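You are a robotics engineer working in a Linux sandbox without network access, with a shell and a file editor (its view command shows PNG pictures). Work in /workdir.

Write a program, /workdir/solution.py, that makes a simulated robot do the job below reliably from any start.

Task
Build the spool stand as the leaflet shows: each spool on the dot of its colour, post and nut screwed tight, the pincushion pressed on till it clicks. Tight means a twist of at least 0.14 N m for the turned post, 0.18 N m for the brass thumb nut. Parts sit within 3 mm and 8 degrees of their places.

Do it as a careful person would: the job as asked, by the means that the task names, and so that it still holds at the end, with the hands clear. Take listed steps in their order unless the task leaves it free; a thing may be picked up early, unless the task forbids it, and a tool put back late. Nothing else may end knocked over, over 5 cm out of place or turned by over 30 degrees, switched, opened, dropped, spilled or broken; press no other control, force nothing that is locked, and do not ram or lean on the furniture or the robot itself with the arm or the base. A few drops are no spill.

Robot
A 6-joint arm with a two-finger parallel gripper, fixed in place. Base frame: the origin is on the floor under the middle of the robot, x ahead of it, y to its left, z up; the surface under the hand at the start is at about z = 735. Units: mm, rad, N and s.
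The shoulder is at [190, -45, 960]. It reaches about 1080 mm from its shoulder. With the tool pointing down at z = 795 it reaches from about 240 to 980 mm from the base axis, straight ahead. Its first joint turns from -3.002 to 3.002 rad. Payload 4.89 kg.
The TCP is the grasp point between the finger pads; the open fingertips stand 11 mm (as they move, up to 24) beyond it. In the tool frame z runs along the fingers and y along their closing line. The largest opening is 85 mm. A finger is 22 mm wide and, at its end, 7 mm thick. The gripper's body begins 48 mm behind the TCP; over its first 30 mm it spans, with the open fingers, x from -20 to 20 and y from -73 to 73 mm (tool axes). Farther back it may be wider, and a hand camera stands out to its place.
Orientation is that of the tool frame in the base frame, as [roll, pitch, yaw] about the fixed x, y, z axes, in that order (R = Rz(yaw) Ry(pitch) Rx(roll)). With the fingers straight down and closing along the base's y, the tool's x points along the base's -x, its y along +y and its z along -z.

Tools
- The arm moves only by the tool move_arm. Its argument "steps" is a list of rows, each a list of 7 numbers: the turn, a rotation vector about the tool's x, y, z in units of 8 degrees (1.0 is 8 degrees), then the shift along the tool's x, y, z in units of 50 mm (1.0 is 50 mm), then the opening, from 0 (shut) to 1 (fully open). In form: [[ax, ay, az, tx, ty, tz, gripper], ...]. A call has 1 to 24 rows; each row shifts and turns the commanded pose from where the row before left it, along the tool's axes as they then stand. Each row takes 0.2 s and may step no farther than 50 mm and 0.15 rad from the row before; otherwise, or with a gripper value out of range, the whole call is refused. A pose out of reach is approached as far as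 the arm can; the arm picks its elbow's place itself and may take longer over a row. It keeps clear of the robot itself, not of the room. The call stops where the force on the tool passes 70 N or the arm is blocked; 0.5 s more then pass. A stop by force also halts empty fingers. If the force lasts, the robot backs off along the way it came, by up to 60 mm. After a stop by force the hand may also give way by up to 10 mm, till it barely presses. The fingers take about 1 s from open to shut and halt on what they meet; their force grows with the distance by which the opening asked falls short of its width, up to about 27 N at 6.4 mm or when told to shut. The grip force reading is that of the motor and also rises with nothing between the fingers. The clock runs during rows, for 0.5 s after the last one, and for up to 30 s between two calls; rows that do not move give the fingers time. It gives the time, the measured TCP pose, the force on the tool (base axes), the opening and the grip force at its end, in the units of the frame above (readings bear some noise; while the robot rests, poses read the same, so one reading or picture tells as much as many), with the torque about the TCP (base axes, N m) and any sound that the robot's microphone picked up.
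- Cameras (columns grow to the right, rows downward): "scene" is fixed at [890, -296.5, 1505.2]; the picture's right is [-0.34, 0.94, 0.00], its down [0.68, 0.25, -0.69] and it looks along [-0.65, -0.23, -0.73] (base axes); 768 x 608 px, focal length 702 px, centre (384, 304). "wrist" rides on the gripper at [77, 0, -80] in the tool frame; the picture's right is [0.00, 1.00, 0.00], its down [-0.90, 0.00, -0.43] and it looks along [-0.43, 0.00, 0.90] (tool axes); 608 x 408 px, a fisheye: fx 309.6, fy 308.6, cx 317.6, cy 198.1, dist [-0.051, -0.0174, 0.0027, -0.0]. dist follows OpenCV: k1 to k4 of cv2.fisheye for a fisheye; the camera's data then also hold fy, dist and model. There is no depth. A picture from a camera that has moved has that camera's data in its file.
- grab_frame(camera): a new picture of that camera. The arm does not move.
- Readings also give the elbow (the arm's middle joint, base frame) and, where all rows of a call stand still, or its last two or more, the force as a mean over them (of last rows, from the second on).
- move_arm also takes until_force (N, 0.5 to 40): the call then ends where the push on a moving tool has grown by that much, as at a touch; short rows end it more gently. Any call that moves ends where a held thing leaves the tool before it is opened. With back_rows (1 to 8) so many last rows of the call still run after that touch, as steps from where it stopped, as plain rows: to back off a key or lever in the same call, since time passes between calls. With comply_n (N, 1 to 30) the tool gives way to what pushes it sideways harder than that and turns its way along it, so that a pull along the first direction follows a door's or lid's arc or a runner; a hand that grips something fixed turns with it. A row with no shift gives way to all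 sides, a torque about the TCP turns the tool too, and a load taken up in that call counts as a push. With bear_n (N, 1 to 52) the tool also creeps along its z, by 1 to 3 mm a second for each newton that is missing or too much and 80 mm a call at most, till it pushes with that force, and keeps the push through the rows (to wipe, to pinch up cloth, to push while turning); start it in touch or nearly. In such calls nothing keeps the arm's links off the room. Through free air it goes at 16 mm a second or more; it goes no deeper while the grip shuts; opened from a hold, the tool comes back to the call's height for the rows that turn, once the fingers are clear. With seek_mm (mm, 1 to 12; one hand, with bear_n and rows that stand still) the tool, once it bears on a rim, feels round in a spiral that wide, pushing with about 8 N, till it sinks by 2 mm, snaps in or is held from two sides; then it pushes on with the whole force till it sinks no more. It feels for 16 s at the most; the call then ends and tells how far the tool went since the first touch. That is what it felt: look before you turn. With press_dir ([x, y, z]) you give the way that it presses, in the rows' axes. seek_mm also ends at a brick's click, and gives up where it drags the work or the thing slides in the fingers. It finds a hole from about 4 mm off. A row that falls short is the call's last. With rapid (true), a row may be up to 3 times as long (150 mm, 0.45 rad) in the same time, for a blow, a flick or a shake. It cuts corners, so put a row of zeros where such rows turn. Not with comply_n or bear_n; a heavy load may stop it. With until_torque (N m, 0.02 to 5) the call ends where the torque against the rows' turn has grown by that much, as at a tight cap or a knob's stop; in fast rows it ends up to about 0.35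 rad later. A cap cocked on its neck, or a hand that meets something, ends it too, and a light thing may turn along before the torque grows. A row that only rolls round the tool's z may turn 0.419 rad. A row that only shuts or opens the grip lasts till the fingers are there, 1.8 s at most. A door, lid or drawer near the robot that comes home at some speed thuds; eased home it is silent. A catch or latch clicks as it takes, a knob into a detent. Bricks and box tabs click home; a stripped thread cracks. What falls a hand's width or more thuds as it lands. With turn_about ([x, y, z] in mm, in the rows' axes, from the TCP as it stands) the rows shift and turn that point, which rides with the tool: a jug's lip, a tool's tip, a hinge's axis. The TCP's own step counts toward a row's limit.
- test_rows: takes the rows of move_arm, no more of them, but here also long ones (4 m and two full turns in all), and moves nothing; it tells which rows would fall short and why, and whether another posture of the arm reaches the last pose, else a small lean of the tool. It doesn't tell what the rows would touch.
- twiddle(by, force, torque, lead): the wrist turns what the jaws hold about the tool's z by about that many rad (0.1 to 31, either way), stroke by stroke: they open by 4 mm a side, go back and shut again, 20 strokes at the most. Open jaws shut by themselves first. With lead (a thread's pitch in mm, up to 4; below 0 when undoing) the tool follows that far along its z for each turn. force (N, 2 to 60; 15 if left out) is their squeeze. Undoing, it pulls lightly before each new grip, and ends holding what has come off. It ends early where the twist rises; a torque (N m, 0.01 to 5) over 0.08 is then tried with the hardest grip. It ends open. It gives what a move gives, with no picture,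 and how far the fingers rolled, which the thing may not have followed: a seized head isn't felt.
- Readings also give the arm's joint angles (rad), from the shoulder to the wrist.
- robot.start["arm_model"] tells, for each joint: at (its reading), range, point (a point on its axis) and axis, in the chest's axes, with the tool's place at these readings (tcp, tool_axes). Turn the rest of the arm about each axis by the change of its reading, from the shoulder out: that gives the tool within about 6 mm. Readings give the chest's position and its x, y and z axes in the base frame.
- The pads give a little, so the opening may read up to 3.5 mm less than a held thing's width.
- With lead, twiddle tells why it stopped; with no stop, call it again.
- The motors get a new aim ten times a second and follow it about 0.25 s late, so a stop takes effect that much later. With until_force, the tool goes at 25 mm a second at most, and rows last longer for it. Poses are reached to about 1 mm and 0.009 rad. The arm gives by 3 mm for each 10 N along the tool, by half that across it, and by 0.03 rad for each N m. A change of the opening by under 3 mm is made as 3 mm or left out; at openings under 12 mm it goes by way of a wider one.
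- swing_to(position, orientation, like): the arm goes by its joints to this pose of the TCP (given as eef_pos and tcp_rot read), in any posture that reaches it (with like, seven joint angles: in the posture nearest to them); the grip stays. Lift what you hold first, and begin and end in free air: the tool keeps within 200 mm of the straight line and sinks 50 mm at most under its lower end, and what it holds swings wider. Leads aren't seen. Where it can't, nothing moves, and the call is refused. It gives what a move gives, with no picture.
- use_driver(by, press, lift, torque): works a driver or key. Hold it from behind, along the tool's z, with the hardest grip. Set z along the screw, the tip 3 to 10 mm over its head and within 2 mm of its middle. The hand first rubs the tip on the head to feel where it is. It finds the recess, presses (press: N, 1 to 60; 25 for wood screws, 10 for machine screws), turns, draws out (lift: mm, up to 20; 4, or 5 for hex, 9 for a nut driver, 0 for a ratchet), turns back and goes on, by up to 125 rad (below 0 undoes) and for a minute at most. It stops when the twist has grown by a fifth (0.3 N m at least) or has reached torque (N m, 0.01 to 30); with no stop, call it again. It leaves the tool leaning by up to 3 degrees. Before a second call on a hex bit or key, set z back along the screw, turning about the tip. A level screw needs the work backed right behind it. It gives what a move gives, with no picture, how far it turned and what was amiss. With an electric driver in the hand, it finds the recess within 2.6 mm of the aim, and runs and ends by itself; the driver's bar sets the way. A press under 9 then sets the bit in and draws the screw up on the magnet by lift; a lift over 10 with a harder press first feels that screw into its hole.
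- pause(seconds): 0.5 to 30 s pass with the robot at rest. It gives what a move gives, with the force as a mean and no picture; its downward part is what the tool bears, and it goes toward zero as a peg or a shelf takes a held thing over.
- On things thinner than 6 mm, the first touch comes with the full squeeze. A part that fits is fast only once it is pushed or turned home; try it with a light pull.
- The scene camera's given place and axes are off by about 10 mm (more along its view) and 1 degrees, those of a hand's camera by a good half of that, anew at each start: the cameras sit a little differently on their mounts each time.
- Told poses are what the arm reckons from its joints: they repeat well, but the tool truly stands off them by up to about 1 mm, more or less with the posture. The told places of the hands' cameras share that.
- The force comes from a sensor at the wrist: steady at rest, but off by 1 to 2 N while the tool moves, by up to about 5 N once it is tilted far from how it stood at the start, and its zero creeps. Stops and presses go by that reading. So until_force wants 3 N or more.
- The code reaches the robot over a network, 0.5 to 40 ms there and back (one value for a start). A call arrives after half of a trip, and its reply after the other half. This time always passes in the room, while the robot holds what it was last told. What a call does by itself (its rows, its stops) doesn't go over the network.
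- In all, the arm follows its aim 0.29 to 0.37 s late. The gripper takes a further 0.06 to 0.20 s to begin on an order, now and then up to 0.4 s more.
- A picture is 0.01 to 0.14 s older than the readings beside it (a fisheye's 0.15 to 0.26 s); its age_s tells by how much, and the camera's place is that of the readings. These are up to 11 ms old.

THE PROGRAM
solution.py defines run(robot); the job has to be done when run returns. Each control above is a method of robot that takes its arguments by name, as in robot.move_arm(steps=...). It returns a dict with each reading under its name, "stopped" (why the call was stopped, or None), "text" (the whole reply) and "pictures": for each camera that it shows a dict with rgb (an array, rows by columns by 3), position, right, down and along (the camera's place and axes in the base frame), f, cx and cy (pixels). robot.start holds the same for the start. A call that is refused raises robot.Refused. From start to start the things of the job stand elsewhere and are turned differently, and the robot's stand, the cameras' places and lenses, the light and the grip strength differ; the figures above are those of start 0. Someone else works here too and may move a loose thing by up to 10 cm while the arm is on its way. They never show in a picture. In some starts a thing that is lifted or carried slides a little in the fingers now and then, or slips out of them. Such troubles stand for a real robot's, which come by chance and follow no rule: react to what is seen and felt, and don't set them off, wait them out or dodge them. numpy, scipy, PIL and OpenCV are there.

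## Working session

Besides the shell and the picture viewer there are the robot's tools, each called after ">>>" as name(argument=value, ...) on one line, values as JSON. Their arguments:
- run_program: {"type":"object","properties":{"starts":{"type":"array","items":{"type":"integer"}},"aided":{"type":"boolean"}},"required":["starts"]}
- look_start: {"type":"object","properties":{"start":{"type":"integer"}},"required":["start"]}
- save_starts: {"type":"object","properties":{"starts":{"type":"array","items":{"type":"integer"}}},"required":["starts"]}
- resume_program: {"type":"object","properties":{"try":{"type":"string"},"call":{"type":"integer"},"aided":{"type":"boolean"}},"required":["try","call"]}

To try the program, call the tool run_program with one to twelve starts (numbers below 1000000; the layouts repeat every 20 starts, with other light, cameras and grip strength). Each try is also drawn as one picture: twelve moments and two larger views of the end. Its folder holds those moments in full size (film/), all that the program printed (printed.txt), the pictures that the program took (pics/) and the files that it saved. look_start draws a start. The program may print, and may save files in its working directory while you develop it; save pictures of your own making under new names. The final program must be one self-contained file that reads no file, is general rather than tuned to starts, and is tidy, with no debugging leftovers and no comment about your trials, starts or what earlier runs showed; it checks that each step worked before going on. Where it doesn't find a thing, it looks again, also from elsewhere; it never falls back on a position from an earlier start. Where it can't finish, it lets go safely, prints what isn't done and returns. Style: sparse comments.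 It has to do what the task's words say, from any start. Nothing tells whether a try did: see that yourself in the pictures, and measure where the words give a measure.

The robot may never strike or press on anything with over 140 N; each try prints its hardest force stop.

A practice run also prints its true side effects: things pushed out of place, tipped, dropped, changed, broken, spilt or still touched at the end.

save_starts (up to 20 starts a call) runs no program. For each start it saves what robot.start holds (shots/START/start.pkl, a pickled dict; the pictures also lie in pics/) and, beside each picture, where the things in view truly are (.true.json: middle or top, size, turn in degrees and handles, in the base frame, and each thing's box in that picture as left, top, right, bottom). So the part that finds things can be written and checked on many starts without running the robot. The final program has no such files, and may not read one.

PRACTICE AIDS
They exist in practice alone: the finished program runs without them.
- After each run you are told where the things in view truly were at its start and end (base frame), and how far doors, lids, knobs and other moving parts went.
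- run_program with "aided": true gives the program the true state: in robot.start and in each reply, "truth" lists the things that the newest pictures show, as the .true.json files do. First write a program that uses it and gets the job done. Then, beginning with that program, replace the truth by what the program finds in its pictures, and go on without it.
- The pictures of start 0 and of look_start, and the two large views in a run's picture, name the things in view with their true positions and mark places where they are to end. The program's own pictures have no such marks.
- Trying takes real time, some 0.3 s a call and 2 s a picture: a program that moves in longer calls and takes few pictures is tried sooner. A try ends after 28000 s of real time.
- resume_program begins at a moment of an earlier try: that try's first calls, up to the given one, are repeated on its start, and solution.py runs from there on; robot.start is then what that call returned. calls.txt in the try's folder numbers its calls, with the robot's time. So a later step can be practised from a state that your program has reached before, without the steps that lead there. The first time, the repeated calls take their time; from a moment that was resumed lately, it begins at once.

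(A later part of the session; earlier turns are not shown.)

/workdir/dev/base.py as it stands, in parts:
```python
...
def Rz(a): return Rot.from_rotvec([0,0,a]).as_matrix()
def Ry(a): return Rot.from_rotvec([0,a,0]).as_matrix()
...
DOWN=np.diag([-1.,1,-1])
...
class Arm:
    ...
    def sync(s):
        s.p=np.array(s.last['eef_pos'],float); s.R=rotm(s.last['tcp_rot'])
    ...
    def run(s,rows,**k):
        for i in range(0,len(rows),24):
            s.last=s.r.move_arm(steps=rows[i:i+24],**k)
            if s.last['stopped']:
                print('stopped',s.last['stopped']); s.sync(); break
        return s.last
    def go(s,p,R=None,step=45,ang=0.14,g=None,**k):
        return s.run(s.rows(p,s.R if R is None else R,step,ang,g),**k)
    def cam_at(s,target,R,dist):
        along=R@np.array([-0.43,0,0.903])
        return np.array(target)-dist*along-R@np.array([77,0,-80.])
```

>>> run_program(starts=[1])

```text
start 1: the program ran to its end; ended at 34 s after 47 calls; force stops 0; side effects: none; picture: runs/006_start1/film.png
truly, at the start (base frame, mm): red wooden spool middle [657.0, -514.0, 755.0], turned 163.0 degrees; orange wooden spool middle [366.0, -426.0, 755.0], turned 84.0 degrees; yellow wooden spool middle [593.0, -501.0, 755.0], turned 124.0 degrees; green wooden spool middle [618.0, -589.0, 755.0], turned -82.0 degrees; blue wooden spool middle [586.0, -415.0, 755.0], turned -157.0 degrees; purple wooden spool middle [705.0, -590.0, 755.0], turned -29.0 degrees; upper tier middle [194.0, -614.0, 747.0], turned -100.0 degrees; wound steel bobbin middle [474.0, -440.0, 741.0], turned -165.0 degrees; wound steel bobbin middle [709.0, -446.0, 741.0], turned -95.0 degrees; wound steel bobbin middle [416.0, -446.0, 741.0], turned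 115.0 degrees; wound steel bobbin middle [518.0, -723.0, 741.0], turned 135.0 degrees; china thimble middle [93.0, -489.0, 747.0], turned -140.0 degrees; turned post middle [294.0, -449.0, 750.0], turned 120.0 degrees; brass thumb nut middle [331.0, -729.0, 749.0], turned 125.0 degrees; pincushion top middle [167.0, -480.0, 754.0], turned -73.0 degrees; stand foot middle [450.0, -585.0, 763.0], turned 180.0 degrees
truly, at the end (base frame, mm): red wooden spool middle [657.0, -514.0, 755.0], turned 163.0 degrees; orange wooden spool middle [366.0, -426.0, 755.0], turned 84.0 degrees; yellow wooden spool middle [593.0, -501.0, 755.0], turned 124.0 degrees; green wooden spool middle [618.0, -589.0, 755.0], turned -82.0 degrees; blue wooden spool middle [586.0, -415.0, 755.0], turned -157.0 degrees; purple wooden spool middle [705.0, -590.0, 755.0], turned -29.0 degrees; upper tier middle [194.0, -614.0, 747.0], turned -100.0 degrees; wound steel bobbin middle [474.0, -440.0, 741.0], turned -165.0 degrees; wound steel bobbin middle [709.0, -446.0, 741.0], turned -95.0 degrees; wound steel bobbin middle [416.0, -446.0, 741.0], turned 115.0 degrees; wound steel bobbin middle [518.0, -723.0, 741.0], turned 135.0 degrees; china thimble middle [93.0, -489.0, 747.0], turned -140.0 degrees; turned post middle [294.0, -449.0, 750.0], turned 120.0 degrees; brass thumb nut middle [331.0, -729.0, 749.0], turned 125.0 degrees; pincushion top middle [167.0, -480.0, 754.0], turned -73.0 degrees; stand foot middle [450.0, -585.0, 763.0], turned 180.0 degrees
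0.3] [0.0006 0.     0.0016] F[-0.5, 0.3, 0.1]  [-1.196, 0.386, 0.0, 1.756, 2.143, 1.571, -1.197]
y+.3 t=15.5 [ 0.3 -0.8 -0.3] [0.0006 0.     0.0016] F[-0.7, 0.3, 0.0]  [-1.196, 0.386, 0.0, 1.756, 2.143, 1.571, -1.197]
y+.3 t=16.3 [ 0.  -0.1 -0.3] [0.0006 0.     0.0016] F[-0.8, -0.2, 0.5]  [-1.196, 0.384, 0.0, 1.759, 2.143, 1.571, -1.197]
zero t=17.1 [ 0.  -0.1 -0.3] [0.0006 0.     0.0016] F[-0.4, 0.1, 0.6]  [-1.196, 0.384, 0.0, 1.759, 2.143, 1.571, -1.197]
zero t=18.0 [ 0.  -0.1 -0.3] [0.0006 0.     0.0016] F[-0.6, 0.2, 0.1]  [-1.196, 0.384, 0.0, 1.759, 2.143, 1.571, -1.197]
zero t=18.8 [ 0.  -0.1 -0.3] [0.0006 0.     0.0016] F[-0.8, 0.1, 0.6]  [-1.196, 0.384, 0.0, 1.759, 2.143, 1.571, -1.197]
go t=21.0 [ 0.1 -0.4  0.5] [0.0025 0.0035 0.0034] F[-0.3, -0.1, -0.1] cam [ 76.24   0.16 -79.1 ] [-0.3493 -0.3477  1.5417] [ 459.1 -536.5  929.9] age 0.235 [-1.119, 0.738, 0.0, 1.314, 2.049, 1.574, -0.12]
pause t=22.1 [-0.1 -0.3  0.6] [0.0008 0.0024 0.0054] F[-0.4, 0.4, -0.1] cam [ 76.21  -0.08 -79.25] [-0.3496 -0.3471  1.5417] [ 458.5 -536.5  930. ] age 0.213 [-1.119, 0.737, 0.0, 1.318, 2.051, 1.573, -0.124]
go t=24.5 [-0.2 -0.6 -0.1] [-0.0016 -0.002   0.0006] F[-0.4, -0.3, -0.2] cam [ 76.84  -0.48 -79.45] [-0.3498 -0.3492  1.5417] [ 322.8 -501.   979.2] age 0.222 [-1.197, 0.386, 0.0, 1.758, 2.143, 1.571, -1.199]
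pause t=25.6 [-0.4 -0.4 -0.4] [-0.0016 -0.002   0.0006] F[-0.2, -0.1, -0.5] cam [ 76.74  -0.58 -79.45] [-0.3497 -0.3491  1.5434] [ 322.7 -500.9  978.9] age 0.224 [-1.199, 0.384, 0.0, 1.759, 2.145, 1.571, -1.197]
go t=26.6 [-0.3 -0.2  0.1] [-0.0016 -0.002   0.0006] F[-0.2, -0.2, 0.5] cam [ 76.74  -0.58 -79.25] [-0.3504 -0.3484  1.5434] [ 322.8 -500.7  929.2] age 0.235 [-1.199, 0.456, 0.0, 1.806, 2.264, 1.571, -1.197]
pause t=27.7 [-0.3 -0.3  0.4] [-0.0016 -0.002   0.0006] F[-0.2, 0.0, 0.3] cam [ 76.74  -0.48 -79.25] [-0.35   -0.3493  1.5431] [ 322.8 -500.7  929.5] age 0.237 [-1.199, 0.456, 0.0, 1.806, 2.264, 1.571, -1.197]
0.6 51.2 0.0 29.2
0.4 34.4 0.1 30.5
0.3 25.2 0.1 31.8
0.1 8.8 0.1 33.0
0 0.0 26.3 34.1
{'stopped': None, 'text': 'would fall short: row 1 (row 1: joint 6 at its end (1 is at the shoulder); short by 2.0 mm and 1.623 rad; another posture of the arm reaches the last pose)', 'would fall short': 'row 1 (row 1: joint 6 at its end (1 is at the shoulder); short by 2.0 mm and 1.623 rad; another posture of the arm reaches the last pose)', 'pictures': {}}
{'stopped': None, 'text': 'every row is in reach', 'every row is in reach': '', 'pictures': {}}
```

```bash
cd /workdir; head -20 runs/006_start1/printed.txt; python3 - <<'E'
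import cv2,glob,numpy as np
f=sorted(glob.glob('runs/006_start1/pics/*wrist.png'))[-6:]
ims=[cv2.imread(x) for x in f]
cv2.imwrite('dev/a.png',np.vstack([np.hstack(ims[:3]),np.hstack(ims[3:])]))
E
```

```text
go t=1.4 [ 0.  -0.2  0.2] [0.0016 0.001  0.0016] F[-0.4, 0.5, 0.6] cam [ 76.38  -0.75 -79.02] [-0.3505 -0.3487  1.5417] [ 323.7 -501.2  979.3] age 0.214 [-1.197, 0.386, 0.0, 1.754, 2.138, 1.571, -1.199]
pause t=2.5 [ 0.  -0.2 -0.3] [0.0006 0.     0.0016] F[-0.6, 0.4, 0.4] cam [ 76.7   -0.73 -79.3 ] [-0.3494 -0.3499  1.5416] [ 323.3 -501.1  979. ] age 0.225 [-1.197, 0.386, 0.0, 1.756, 2.143, 1.571, -1.199]
pause t=4.6 [ 0.1 -0.4 -0.5] [0.0006 0.     0.0016] F[-0.4, 0.8, 0.6] cam [ 76.8   -0.53 -79.5 ] [-0.3495 -0.3499  1.5417] [ 323.3 -501.1  979. ] age 0.235 [-1.197, 0.386, 0.0, 1.756, 2.143, 1.571, -1.199]
x+.3 t=5.5 [-0.2 -0.3 -0.4] [0.0006 0.     0.0016] F[-0.4, 0.6, 0.2]  [-1.197, 0.386, 0.0, 1.756, 2.143, 1.571, -1.199]
x+.3 t=6.3 [-0.5 -0.3 -0.4] [0.0006 0.     0.0016] F[-0.4, 0.7, 0.0]  [-1.197, 0.386, 0.0, 1.756, 2.143, 1.571, -1.199]
x+.3 t=7.2 [-0.   0.1 -0.4] [0.0006 0.     0.0016] F[-0.3, 0.4, 0.2]  [-1.196, 0.387, 0.0, 1.756, 2.143, 1.571, -1.197]
x+.3 t=8.0 [-0.3  0.  -0.4] [0.0006 0.     0.0016] F[-0.3, 0.4, 0.1]  [-1.196, 0.387, 0.0, 1.756, 2.143, 1.571, -1.197]
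x+.3 t=8.8 [-0.6  0.  -0.4] [0.0006 0.     0.0016] F[-0.4, 0.2, -0.1]  [-1.196, 0.387, 0.0, 1.756, 2.143, 1.571, -1.197]
x+.3 t=9.6 [ 0.2 -0.6 -0.3] [0.0006 0.     0.0016] F[0.0, 0.0, -0.3]  [-1.194, 0.389, 0.0, 1.752, 2.142, 1.571, -1.196]
x-.3 t=10.5 [-0.2 -0.8 -0.3] [0.0006 0.     0.0016] F[0.2, 0.0, -0.2]  [-1.196, 0.389, 0.0, 1.752, 2.142, 1.571, -1.197]
x-.3 t=11.3 [ 0.2 -0.7 -0.3] [0.0006 0.     0.0016] F[0.2, 0.0, -0.2]  [-1.196, 0.389, 0.0, 1.752, 2.142, 1.571, -1.197]
x-.3 t=12.1 [-0.   0.1 -0.3] [-0.0016 -0.      0.0016] F[-0.4, 0.3, 0.2]  [-1.196, 0.386, 0.0, 1.756, 2.143, 1.571, -1.197]
x-.3 t=13.0 [ 0.3  0.1 -0.3] [0.0006 0.     0.0016] F[-0.6, 0.2, 0.4]  [-1.196, 0.386, 0.0, 1.756, 2.143, 1.571, -1.197]
y+.3 t=13.8 [ 0.3 -0.2 -0.3] [0.0006 0.     0.0016] F[-0.5, 0.4, 0.4]  [-1.196, 0.386, 0.0, 1.756, 2.143, 1.571, -1.197]
y+.3 t=14.6 [ 0.3 -0.5 -0.3] [0.0006 0.     0.0016] F[-0.5, 0.3, 0.1]  [-1.196, 0.386, 0.0, 1.756, 2.143, 1.571, -1.197]
y+.3 t=15.5 [ 0.3 -0.8 -0.3] [0.0006 0.     0.0016] F[-0.7, 0.3, 0.0]  [-1.196, 0.386, 0.0, 1.756, 2.143, 1.571, -1.197]
y+.3 t=16.3 [ 0.  -0.1 -0.3] [0.0006 0.     0.0016] F[-0.8, -0.2, 0.5]  [-1.196, 0.384, 0.0, 1.759, 2.143, 1.571, -1.197]
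zero t=17.1 [ 0.  -0.1 -0.3] [0.0006 0.     0.0016] F[-0.4, 0.1, 0.6]  [-1.196, 0.384, 0.0, 1.759, 2.143, 1.571, -1.197]
zero t=18.0 [ 0.  -0.1 -0.3] [0.0006 0.     0.0016] F[-0.6, 0.2, 0.1]  [-1.196, 0.384, 0.0, 1.759, 2.143, 1.571, -1.197]
zero t=18.8 [ 0.  -0.1 -0.3] [0.0006 0.     0.0016] F[-0.8, 0.1, 0.6]  [-1.196, 0.384, 0.0, 1.759, 2.143, 1.571, -1.197]
```

View /workdir/dev/a.png

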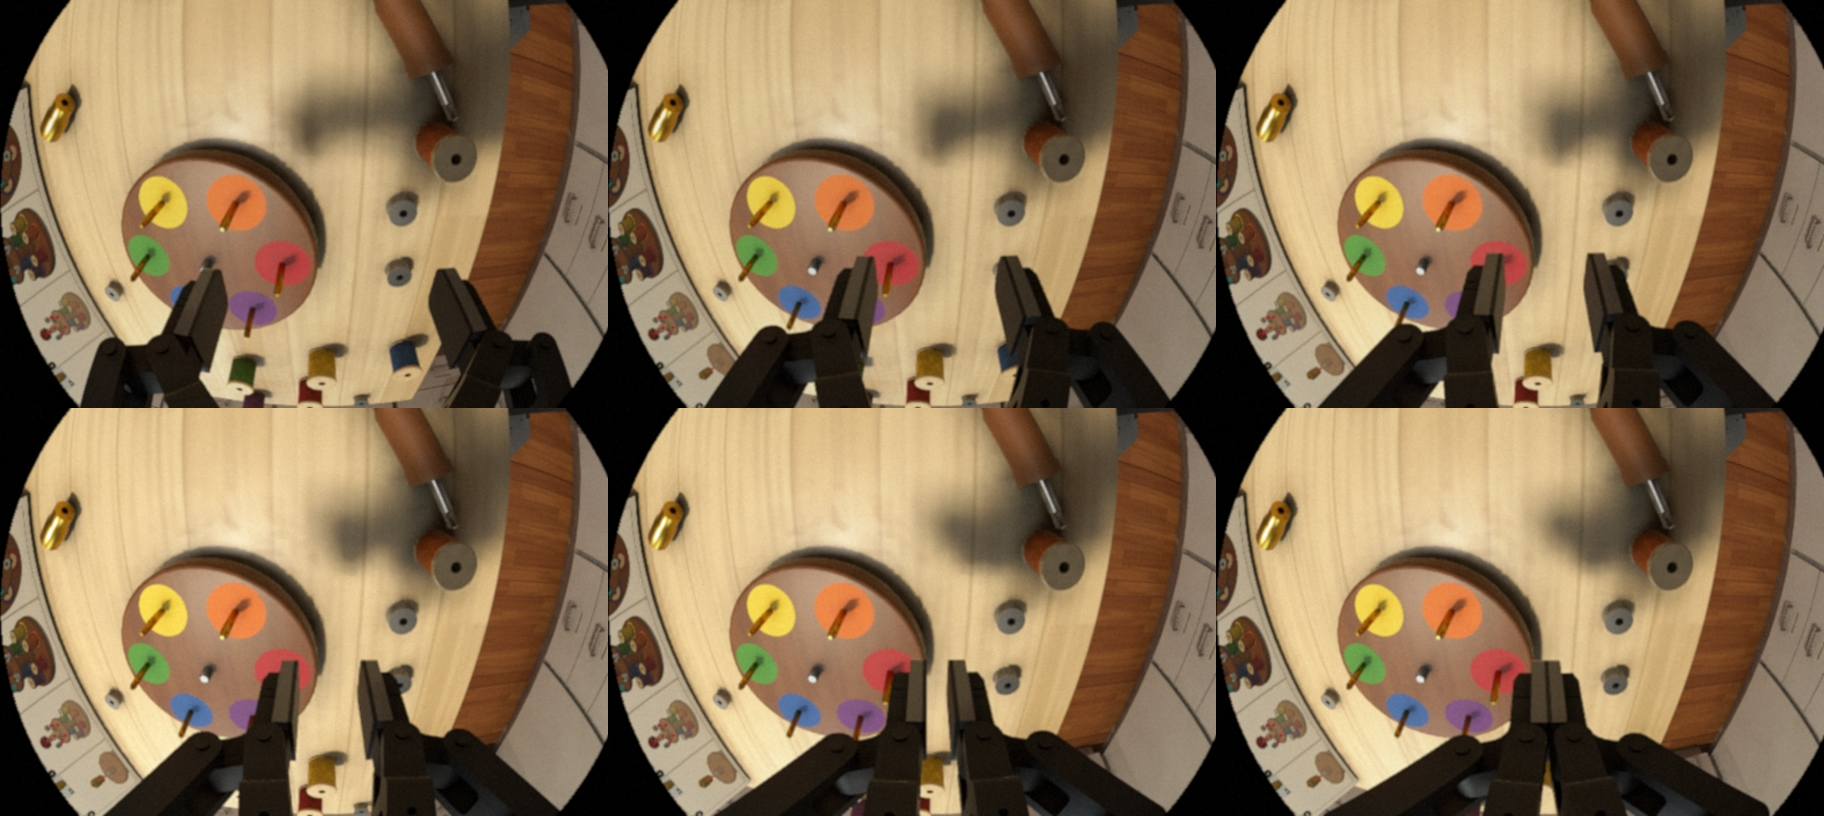

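```bash
cd /workdir; python3 - <<'E'
s=open('dev/base.py').read()
s=s.replace("""            if s.last['stopped']:
                print('stopped',s.last['stopped']); s.sync(); break""","""            if s.last['stopped'] or 'out of reach' in s.last['text']:
                print('stopped',s.last['stopped'],[l for l in s.last['text'].split('\\n') if 'reach' in l]); s.sync(); break""")
open('dev/base.py','w').write(s)
E
cat dev/base.py > solution.py; cat >> solution.py <<'E'
def run(robot):
    a=Arm(robot)
    log=[]
    def shot(tag):
        a.last=robot.pause(seconds=0.6)
        r=robot.grab_frame(camera='wrist')
        log.append((tag,r['pictures']['wrist'],{k:v for k,v in a.last.items() if k not in('pictures','truth')},a.p.copy(),a.R.copy()))
    F=np.array([450,-585,755.])
    a.go([400,-500,1000],DOWN)
    y0=0
    def visit(name,t,yaw,tilt,d,zmin=815):
        nonlocal y0
        R=Rz(yaw)@DOWN@Ry(tilt)
        p=a.cam_at(t,R,d); p[2]=max(p[2],zmin)
        a.go([*a.p[:2],max(a.p[2],920)])
        a.go([*p[:2],max(p[2],920)],Rz((yaw+y0)/2)@DOWN)
        a.go(a.p,R)
        a.go(p,R); shot(name); y0=yaw
    for yaw,tilt,d in ((0,0,200),(0,0.4,260),(1.2,0,170),(1.6,-0.3,200),(1.2,0.3,220),(-1.2,0,170),(-2.4,0,220),(-3.4,0,200),(-2.4,.4,200),(-1.2,-0.5,200),(-1.2,-0.8,200)):
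        visit('foot',F,yaw,tilt,d,830)
    for name,t,yaws in (('post',[294,-449,750],(-1.0,0.52,-2.6)),('nut',[331,-729,749],(-1,-2.5)),('tier',[194,-614,747],(-2.5,-1.2,-3.3)),('cush',[167,-480,754],(-1.5,-3)),('thimble',[93,-489,747],(-1.5,-3)),('spool',[618,-589,755],(-1.5,0,1.5)),('bob',[709,-446,741],(1.5,0)),):
      for yaw in yaws:
       for tilt in (0,-0.6):
        if tilt and yaw!=yaws[0]: continue
        visit(name,t,yaw,tilt,150)
    pickle.dump(log,open('log.pkl','wb'))
E
```

```text
(no output)
```

>>> run_program(starts=[1], aided=true)

```text
start 1: the program ran to its end; ended at 240 s after 211 calls; force stops 0; side effects: none; picture: runs/007_start1/film.png
truly, at the start (base frame, mm): red wooden spool middle [657.0, -514.0, 755.0], turned 163.0 degrees; orange wooden spool middle [366.0, -426.0, 755.0], turned 84.0 degrees; yellow wooden spool middle [593.0, -501.0, 755.0], turned 124.0 degrees; green wooden spool middle [618.0, -589.0, 755.0], turned -82.0 degrees; blue wooden spool middle [586.0, -415.0, 755.0], turned -157.0 degrees; purple wooden spool middle [705.0, -590.0, 755.0], turned -29.0 degrees; upper tier middle [194.0, -614.0, 747.0], turned -100.0 degrees; wound steel bobbin middle [474.0, -440.0, 741.0], turned -165.0 degrees; wound steel bobbin middle [709.0, -446.0, 741.0], turned -95.0 degrees; wound steel bobbin middle [416.0, -446.0, 741.0], turned 115.0 degrees; wound steel bobbin middle [518.0, -723.0, 741.0], turned 135.0 degrees; china thimble middle [93.0, -489.0, 747.0], turned -140.0 degrees; turned post middle [294.0, -449.0, 750.0], turned 120.0 degrees; brass thumb nut middle [331.0, -729.0, 749.0], turned 125.0 degrees; pincushion top middle [167.0, -480.0, 754.0], turned -73.0 degrees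; stand foot middle [450.0, -585.0, 763.0], turned 180.0 degrees
truly, at the end (base frame, mm): red wooden spool middle [657.0, -514.0, 755.0], turned 163.0 degrees; yellow wooden spool middle [593.0, -501.0, 755.0], turned 124.0 degrees; green wooden spool middle [618.0, -589.0, 755.0], turned -82.0 degrees; blue wooden spool middle [586.0, -415.0, 755.0], turned -157.0 degrees; purple wooden spool middle [705.0, -590.0, 755.0], turned -29.0 degrees; upper tier middle [194.0, -614.0, 747.0], turned -100.0 degrees; wound steel bobbin middle [709.0, -446.0, 741.0], turned -95.0 degrees; wound steel bobbin middle [518.0, -723.0, 741.0], turned 135.0 degrees; brass thumb nut middle [240.0, -725.0, 749.0], turned 141.0 degrees; stand foot middle [450.0, -585.0, 763.0], turned 180.0 degrees
stopped None ["out of reach, approached as far as the arm can: row 4 (row 4: the arm would meet the robot's body; short by 0.0 mm and 0.122 rad)"]
stopped None ["out of reach, approached as far as the arm can: row 1 (row 1: the arm would meet the robot's body; short by 35.0 mm and 0.087 rad)"]
```

```bash
cd /workdir; cat > dev/vis0.py <<'E'
import numpy as np,cv2,pickle
from scipy.spatial.transform import Rotation as Rot
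from scipy.optimize import least_squares
from scipy.ndimage import map_coordinates
class View:
    def __init__(s,c):
        s.c=c; s.rgb=c['rgb']; s.p0=np.array(c['position'],float)
        s.R0=Rot.from_matrix(np.array([c['right'],c['down'],c['along']]).T).as_matrix()
        s.mount(np.zeros(6))
        s.img=cv2.GaussianBlur(s.rgb.astype(np.float32),(0,0),0.7)
    def mount(s,m):
        s.p=s.p0+s.R0@m[:3]; s.R=s.R0@Rot.from_rotvec(m[3:6]).as_matrix()
        s.k=1+(m[6] if len(m)>6 else 0)
    def px(s,P):
        c=s.c;q=(np.asarray(P,float)-s.p)@s.R
        r=np.hypot(q[...,0],q[...,1])+1e-9
        th=np.arctan2(r,q[...,2]);k=c['dist']
        d=th*(1+k[0]*th**2+k[1]*th**4+k[2]*th**6)/r*s.k
        return np.stack([c['cx']+c['f']*d*q[...,0],c['cy']+c['fy']*d*q[...,1]],-1)
    def ray(s,uv):
        c=s.c;uv=np.asarray(uv,float)
        x=(uv[...,0]-c['cx'])/c['f']/s.k;y=(uv[...,1]-c['cy'])/c['fy']/s.k
        d=np.hypot(x,y)+1e-9;th=d.copy();k=c['dist']
        for _ in range(12): th=d/(1+k[0]*th**2+k[1]*th**4+k[2]*th**6)
        return np.stack([np.sin(th)*x/d,np.sin(th)*y/d,np.cos(th)],-1)@s.R.T
    def sample(s,uv):
        return np.stack([map_coordinates(s.img[...,i],[uv[...,1],uv[...,0]],order=1,mode='nearest') for i in range(3)],-1)
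    def warp(s,o,ex,ey,w,h,res):
        x,y=np.meshgrid((np.arange(w)-w/2)*res,(np.arange(h)-h/2)*res)
        uv=s.px(np.array(o)+x[...,None]*np.array(ex)+y[...,None]*np.array(ey)).astype(np.float32)
        return cv2.remap(s.rgb,uv[...,0],uv[...,1],cv2.INTER_CUBIC)
E
cat > dev/cal.py <<'E'
import sys;sys.path.insert(0,'dev')
from vis0 import *
log=pickle.load(open('runs/007_start1/log.pkl','rb'))
V=[View(l[1]) for l in log if l[0]=='foot']
t=np.linspace(0,2*np.pi,40,endpoint=False)
def model(x):
    a=x[3]+np.pi/2+np.arange(6)*np.pi/3
    C=np.stack([x[0]+x[4]*np.cos(a),x[1]+x[4]*np.sin(a),x[2]+0*a],-1)
    n=np.stack([np.cos(t),np.sin(t),0*t],-1)
    return (C[:,None]+x[5]*n).reshape(-1,3),np.tile(np.stack([-np.sin(t),np.cos(t),0*t],-1),(6,1))
def run(useidx,free):
  x=np.r_[450,-585,755,0,55,19,np.zeros(7)]
  for w in (14,12,8,5,3,3):
    obs=[]
    for v in [V[i] for i in useidx]:
        v.mount(x[6:]);P,T=model(x);uv=v.px(P);tg=v.px(P+.1*T)-uv;tg/=np.linalg.norm(tg,axis=1)[:,None];n=np.c_[tg[:,1],-tg[:,0]]
        s=np.arange(-w,w+.1,.5)
        I=v.sample(uv[:,None]+s[None,:,None]*n[:,None])
        if w>4: I=255*I/I.sum(-1,keepdims=True)
        g=np.linalg.norm(I[:,2:]-I[:,:-2],axis=-1);i=g[:,1:-1].argmax(1)+1;r=np.arange(len(i))
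        a,b,c=g[r,i-1],g[r,i],g[r,i+1];off=s[i+1]+.5*np.clip(.5*(a-c)/(a-2*b+c-1e-9),-1,1)
        obs.append((v,uv+off[:,None]*n,n))
    fr=[i for i in free if w<6 or i not in(4,5,12)] if w<13 else [0,1,3,6,7,9,10,11]
    def res(y):
        z=x.copy();z[fr]=y;P,_=model(z);o=[]
        for v,e,n in obs:
            v.mount(z[6:]);o.append(((v.px(P)-e)*n).sum(1))
        return np.concatenate(o)
    r=least_squares(res,x[fr],loss='cauchy',f_scale=max(.3,w/6),x_scale='jac');x[fr]=r.x
  print(useidx,np.round(x[:9],2),np.round(x[9:],4),np.round(np.median(np.abs(r.fun.reshape(len(obs),-1)),1),2))
  return x
np.set_printoptions(suppress=True,linewidth=200)
x=run(range(11),list(range(12)))
run(range(11),list(range(13)))
run([0,2,5,7],list(range(12)))
run([1,3,6,9],list(range(12)))
run([0,2,5,7,9],list(range(12)))
np.save('dev/m7.npy',x[6:12])
ims=[]
for v in V:
    v.mount(x[6:]);im=v.warp(x[:3],[1,0,0],[0,-1,0],440,440,.4)[:,:,::-1].copy()
    for p in model(x)[0]: cv2.circle(im,(int(round((p[0]-x[0])/.4+220)),int(round(-(p[1]-x[1])/.4+220))),1,(255,255,255),-1)
    ims.append(im)
cv2.imwrite('dev/a.png',np.vstack([np.hstack(ims[:3]),np.hstack(ims[7:10])]))
E
python3 dev/cal.py
```

```text
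range(0, 11) [ 450.46 -585.64  758.28    0.     54.6    19.87   -5.02   -5.37   -0.96] [-0.0003  0.0015 -0.005   0.    ] [0.26 0.2  0.15 0.24 0.21 0.16 0.17 0.14 0.25 0.19 0.44]
range(0, 11) [ 450.47 -585.64  758.24    0.     53.85   19.59   -4.99   -5.31   -1.82] [-0.0005  0.0017 -0.0048  0.0179] [0.26 0.2  0.18 0.26 0.19 0.17 0.14 0.14 0.26 0.17 0.3 ]
[0, 2, 5, 7] [ 450.47 -585.65  785.38    0.01   54.97   20.01   -5.74    6.69  -26.82] [ 0.0022  0.0049 -0.0132  0.    ] [0.17 0.21 0.16 0.15]
[1, 3, 6, 9] [ 450.42 -585.68  758.64    0.     55.01   20.02   -5.2    -4.78   -2.86] [ 0.0018  0.002  -0.0044  0.    ] [0.19 0.16 0.19 0.16]
[0, 2, 5, 7, 9] [ 450.46 -585.67  758.21    0.01   54.73   19.92   -5.27   -5.16   -1.53] [ 0.0016  0.0027 -0.0068  0.    ] [0.18 0.16 0.16 0.15 0.17]
```

View /workdir/dev/a.png

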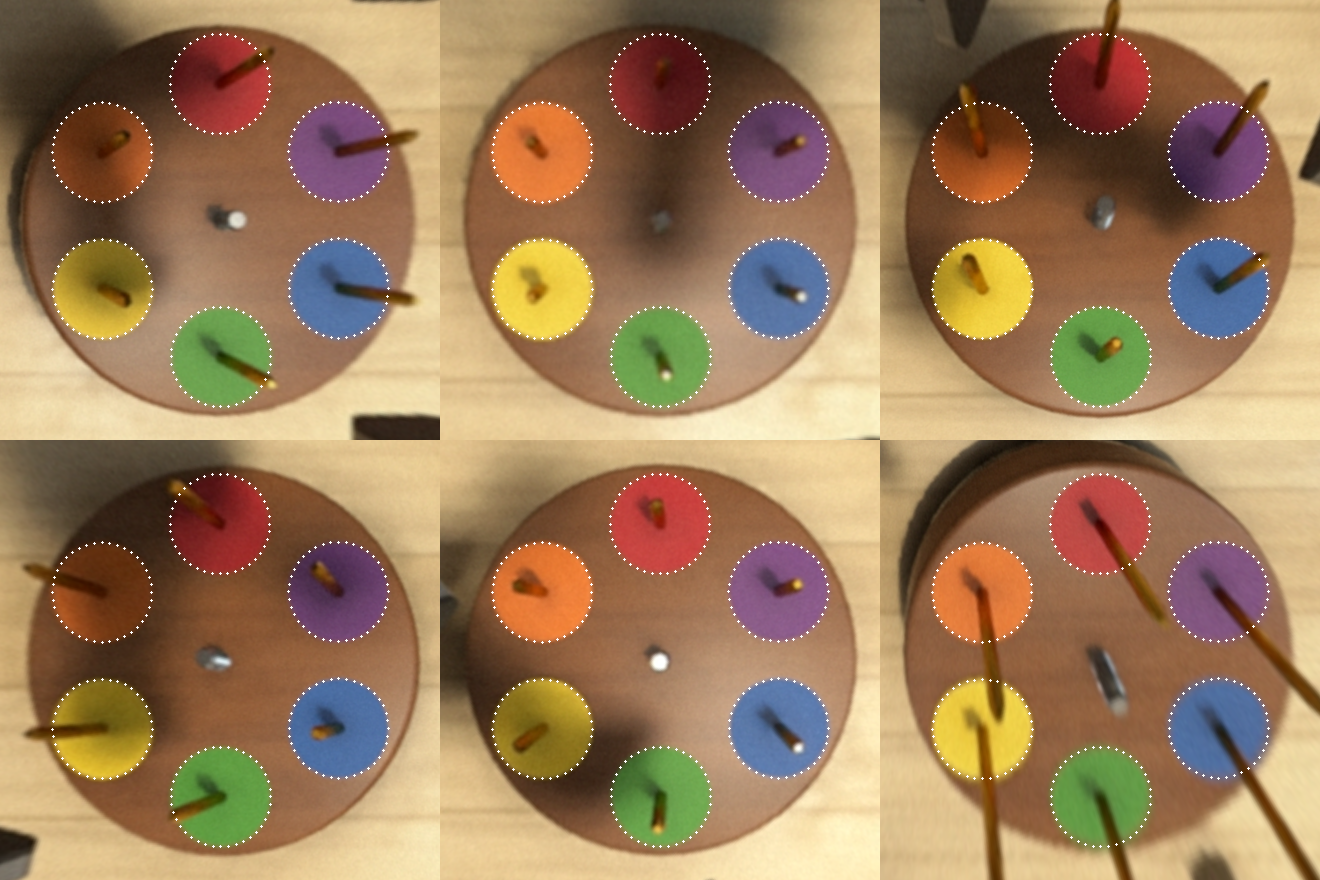

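```bash
cd /workdir; sed -i 's/^x=run(range(11),list(range(12)))/x=run(range(11),[0,1,2,3,6,7,8,9,10,11])\nrun(range(11),[0,1,2,3,6,7,8,9,10,11,12]);run(range(9),[0,1,2,3,6,7,8,9,10,11,12]);run(range(9),[0,1,2,3,6,7,8,9,10,11])/; s/0,55,19,/0,55,20,/; /^run(\[/d; /^run(range(11),list/d' dev/cal.py; python3 dev/cal.py
cat > dev/meas.py <<'E'
import sys;sys.path.insert(0,'dev')
from vis0 import *
log=pickle.load(open('runs/007_start1/log.pkl','rb'));m=np.load('dev/m7.npy')
ims=[]
for i,l in enumerate(log):
    if i<9: continue
    im=l[1]['rgb'][90:290,205:405,::-1]
    im=cv2.resize(im,None,fx=1.5,fy=1.5,interpolation=cv2.INTER_CUBIC);cv2.putText(im,str(i),(5,20),0,.7,(255,0,0),2);ims.append(im)
while len(ims)%6: ims.append(ims[0]*0)
cv2.imwrite('dev/a.png',np.vstack([np.hstack(ims[i:i+6]) for i in range(0,len(ims),6)]))
E
python3 dev/meas.py
```

```text
range(0, 11) [ 450.46 -585.64  758.29    0.     55.     20.     -5.1    -5.42   -2.36] [-0.0003  0.0017 -0.0053  0.    ] [0.27 0.19 0.19 0.24 0.19 0.17 0.16 0.14 0.26 0.21 0.51]
range(0, 11) [ 450.46 -585.64  758.26    0.     55.     20.     -5.14   -5.44   -3.51] [-0.0005  0.0019 -0.0053  0.0057] [0.28 0.2  0.19 0.24 0.2  0.17 0.16 0.14 0.27 0.21 0.49]
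range(0, 9) [ 450.48 -585.64  758.65    0.     55.     20.     -5.15   -5.16   -3.51] [ 0.0003  0.0019 -0.0051  0.0039] [0.22 0.18 0.18 0.27 0.18 0.17 0.18 0.14 0.18]
range(0, 9) [ 450.48 -585.64  758.68    0.     55.     20.     -5.13   -5.14   -2.73] [ 0.0004  0.0018 -0.0054  0.    ] [0.22 0.18 0.17 0.27 0.18 0.16 0.18 0.14 0.19]
```

View /workdir/dev/a.png

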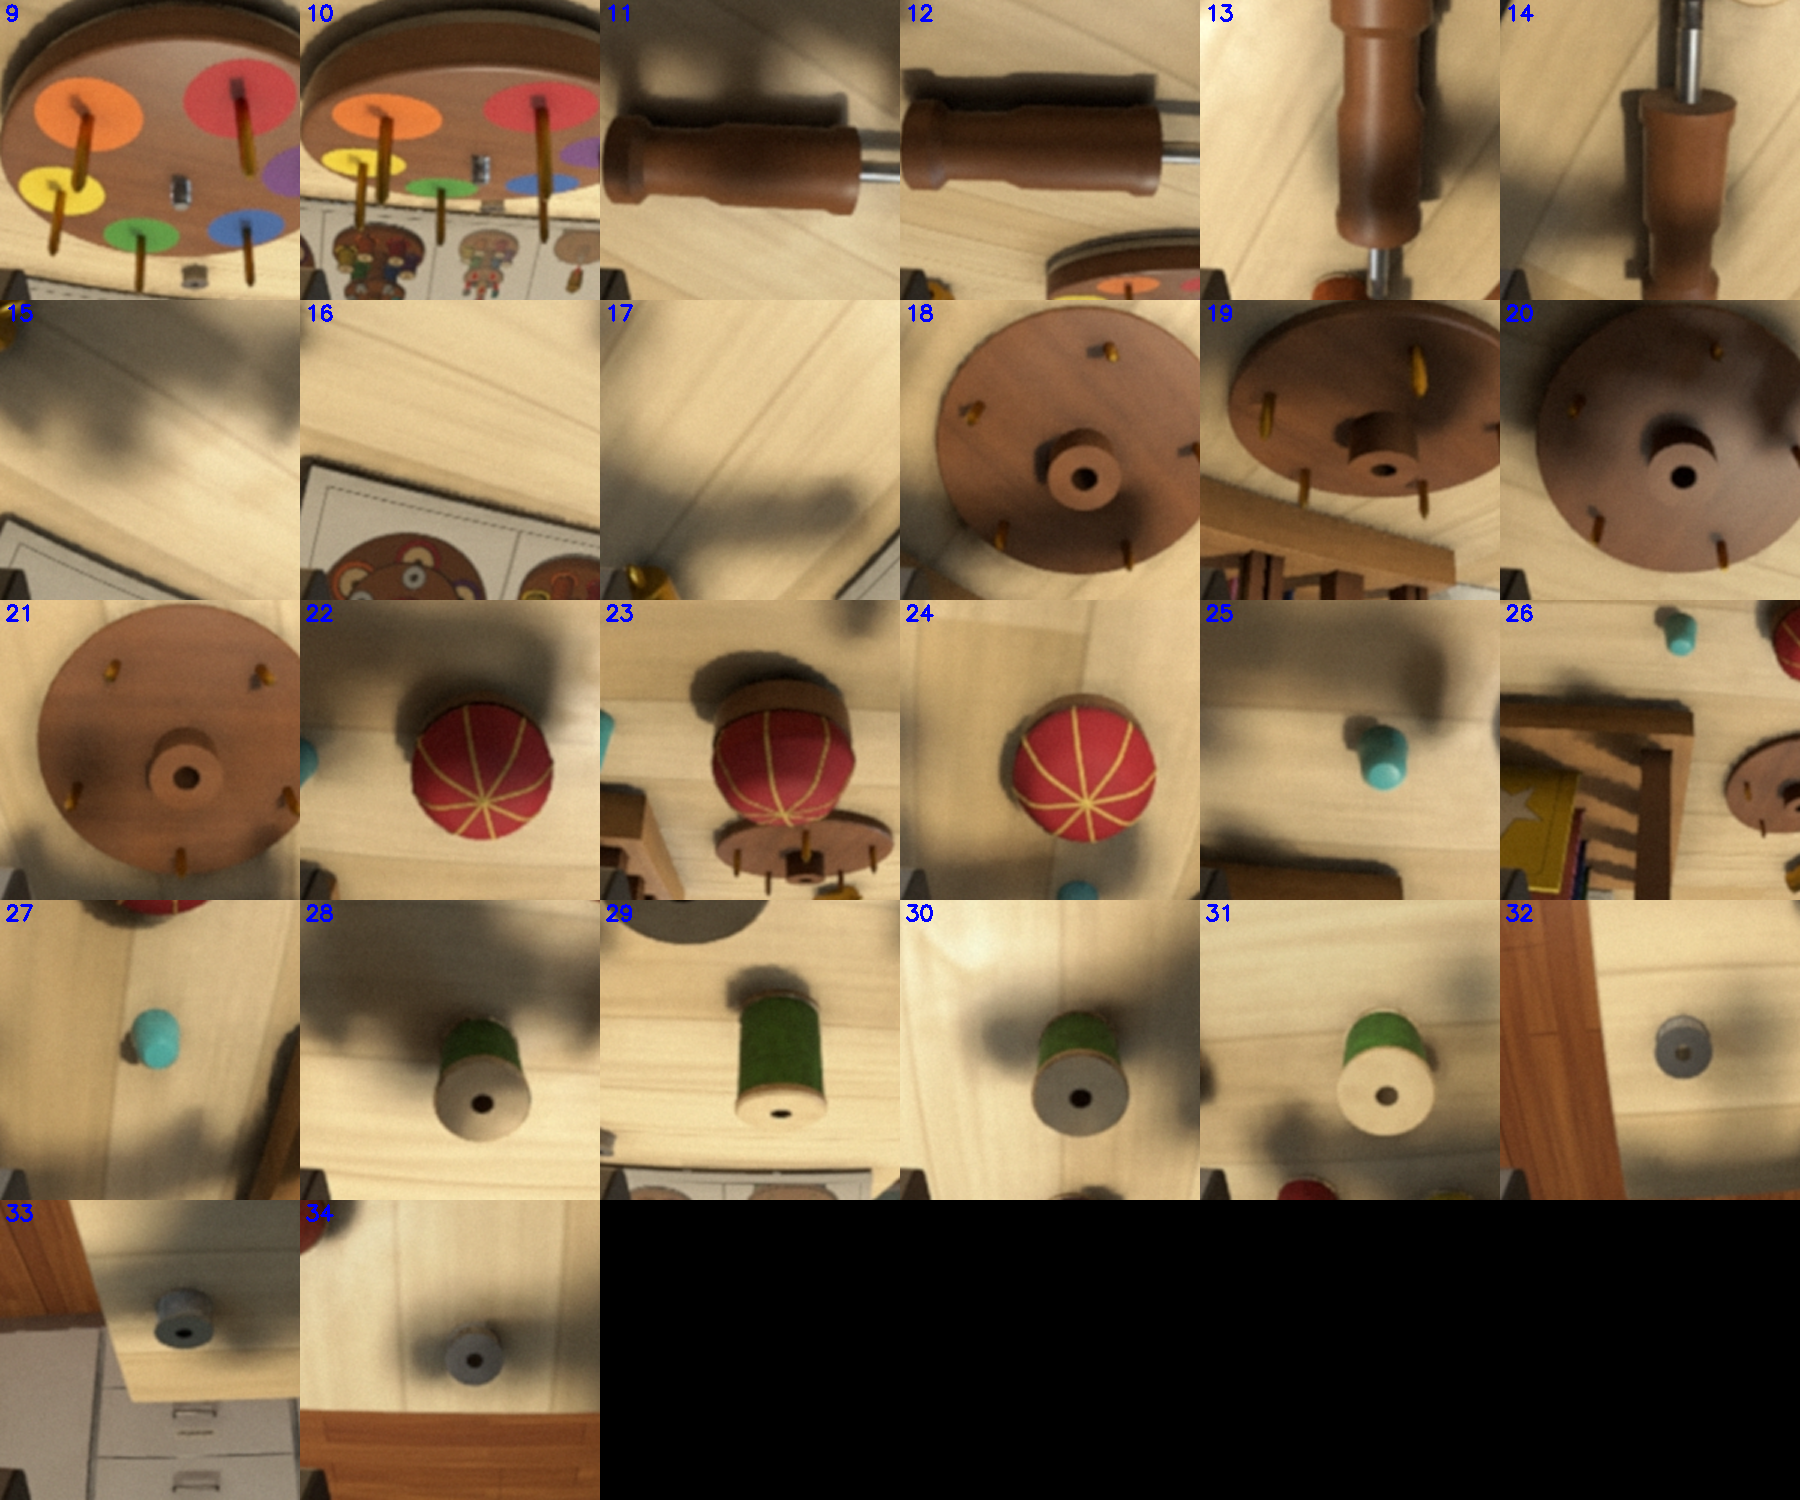

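```bash
cd /workdir; cat > dev/meas.py <<'E'
import sys;sys.path.insert(0,'dev')
from vis0 import *
log=pickle.load(open('runs/007_start1/log.pkl','rb'));m=np.load('dev/m7.npy')
def side(i,o,ax,w=60,h=70,res=.125):
    v=View(log[i][1]);v.mount(m);o=np.array(o,float);ax=np.array(ax,float)
    ex=np.cross(ax,v.p-o);ex/=np.linalg.norm(ex)
    W,H=int(w/res),int(h/res)
    im=v.warp(o+ax*(h/2-10),ex,-ax,W,H,res)[:,:,::-1]
    im=(255*(im/255.)**.7).astype(np.uint8).copy()
    for z in range(-10,h-10,5):
        y=int(H-(z+10)/res);cv2.line(im,(0,y),(12,y),(255,0,0),1);cv2.putText(im,str(z),(14,y+4),0,.4,(255,0,0),1)
        for x in range(-25,26,5): cv2.circle(im,(int(W/2+x/res),y),1,(255,0,0) if x else (0,0,255),-1)
    return im
a=np.radians(120);ax=np.array([np.cos(a),np.sin(a),0])
c=np.array([294.4,-449.5,750.])
for s in (1,):
    d=np.array([np.cos(a-np.pi/2),np.sin(a-np.pi/2),0])
    A=np.hstack([side(11,c-d*60.5,d,h=140,res=.16),side(12,c-d*60.5,d,h=140,res=.16),side(17,[240.4,-725.5,749]-np.array([np.cos(np.radians(51)),np.sin(np.radians(51)),0])*23,[np.cos(np.radians(51)),np.sin(np.radians(51)),0],h=140,res=.16),side(15,[240.4,-725.5,749]-np.array([np.cos(np.radians(51)),np.sin(np.radians(51)),0])*23,[np.cos(np.radians(51)),np.sin(np.radians(51)),0],h=140,res=.16)])
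cv2.imwrite('dev/a.png',A)
Z=[0,0,1]
B=np.vstack([np.hstack([side(10,[450.46,-585.64,735],Z),side(10,[450.46,-530.64,735],Z),side(19,[194.3,-614.5,735],Z)]),np.hstack([side(23,[167.3,-480.5,735],Z),side(26,[93.3,-489.5,735],Z),side(29,[618.4,-589.6,735],Z)])])
cv2.imwrite('dev/b.png',B)
E
python3 dev/meas.py
```

```text
(no output)
```

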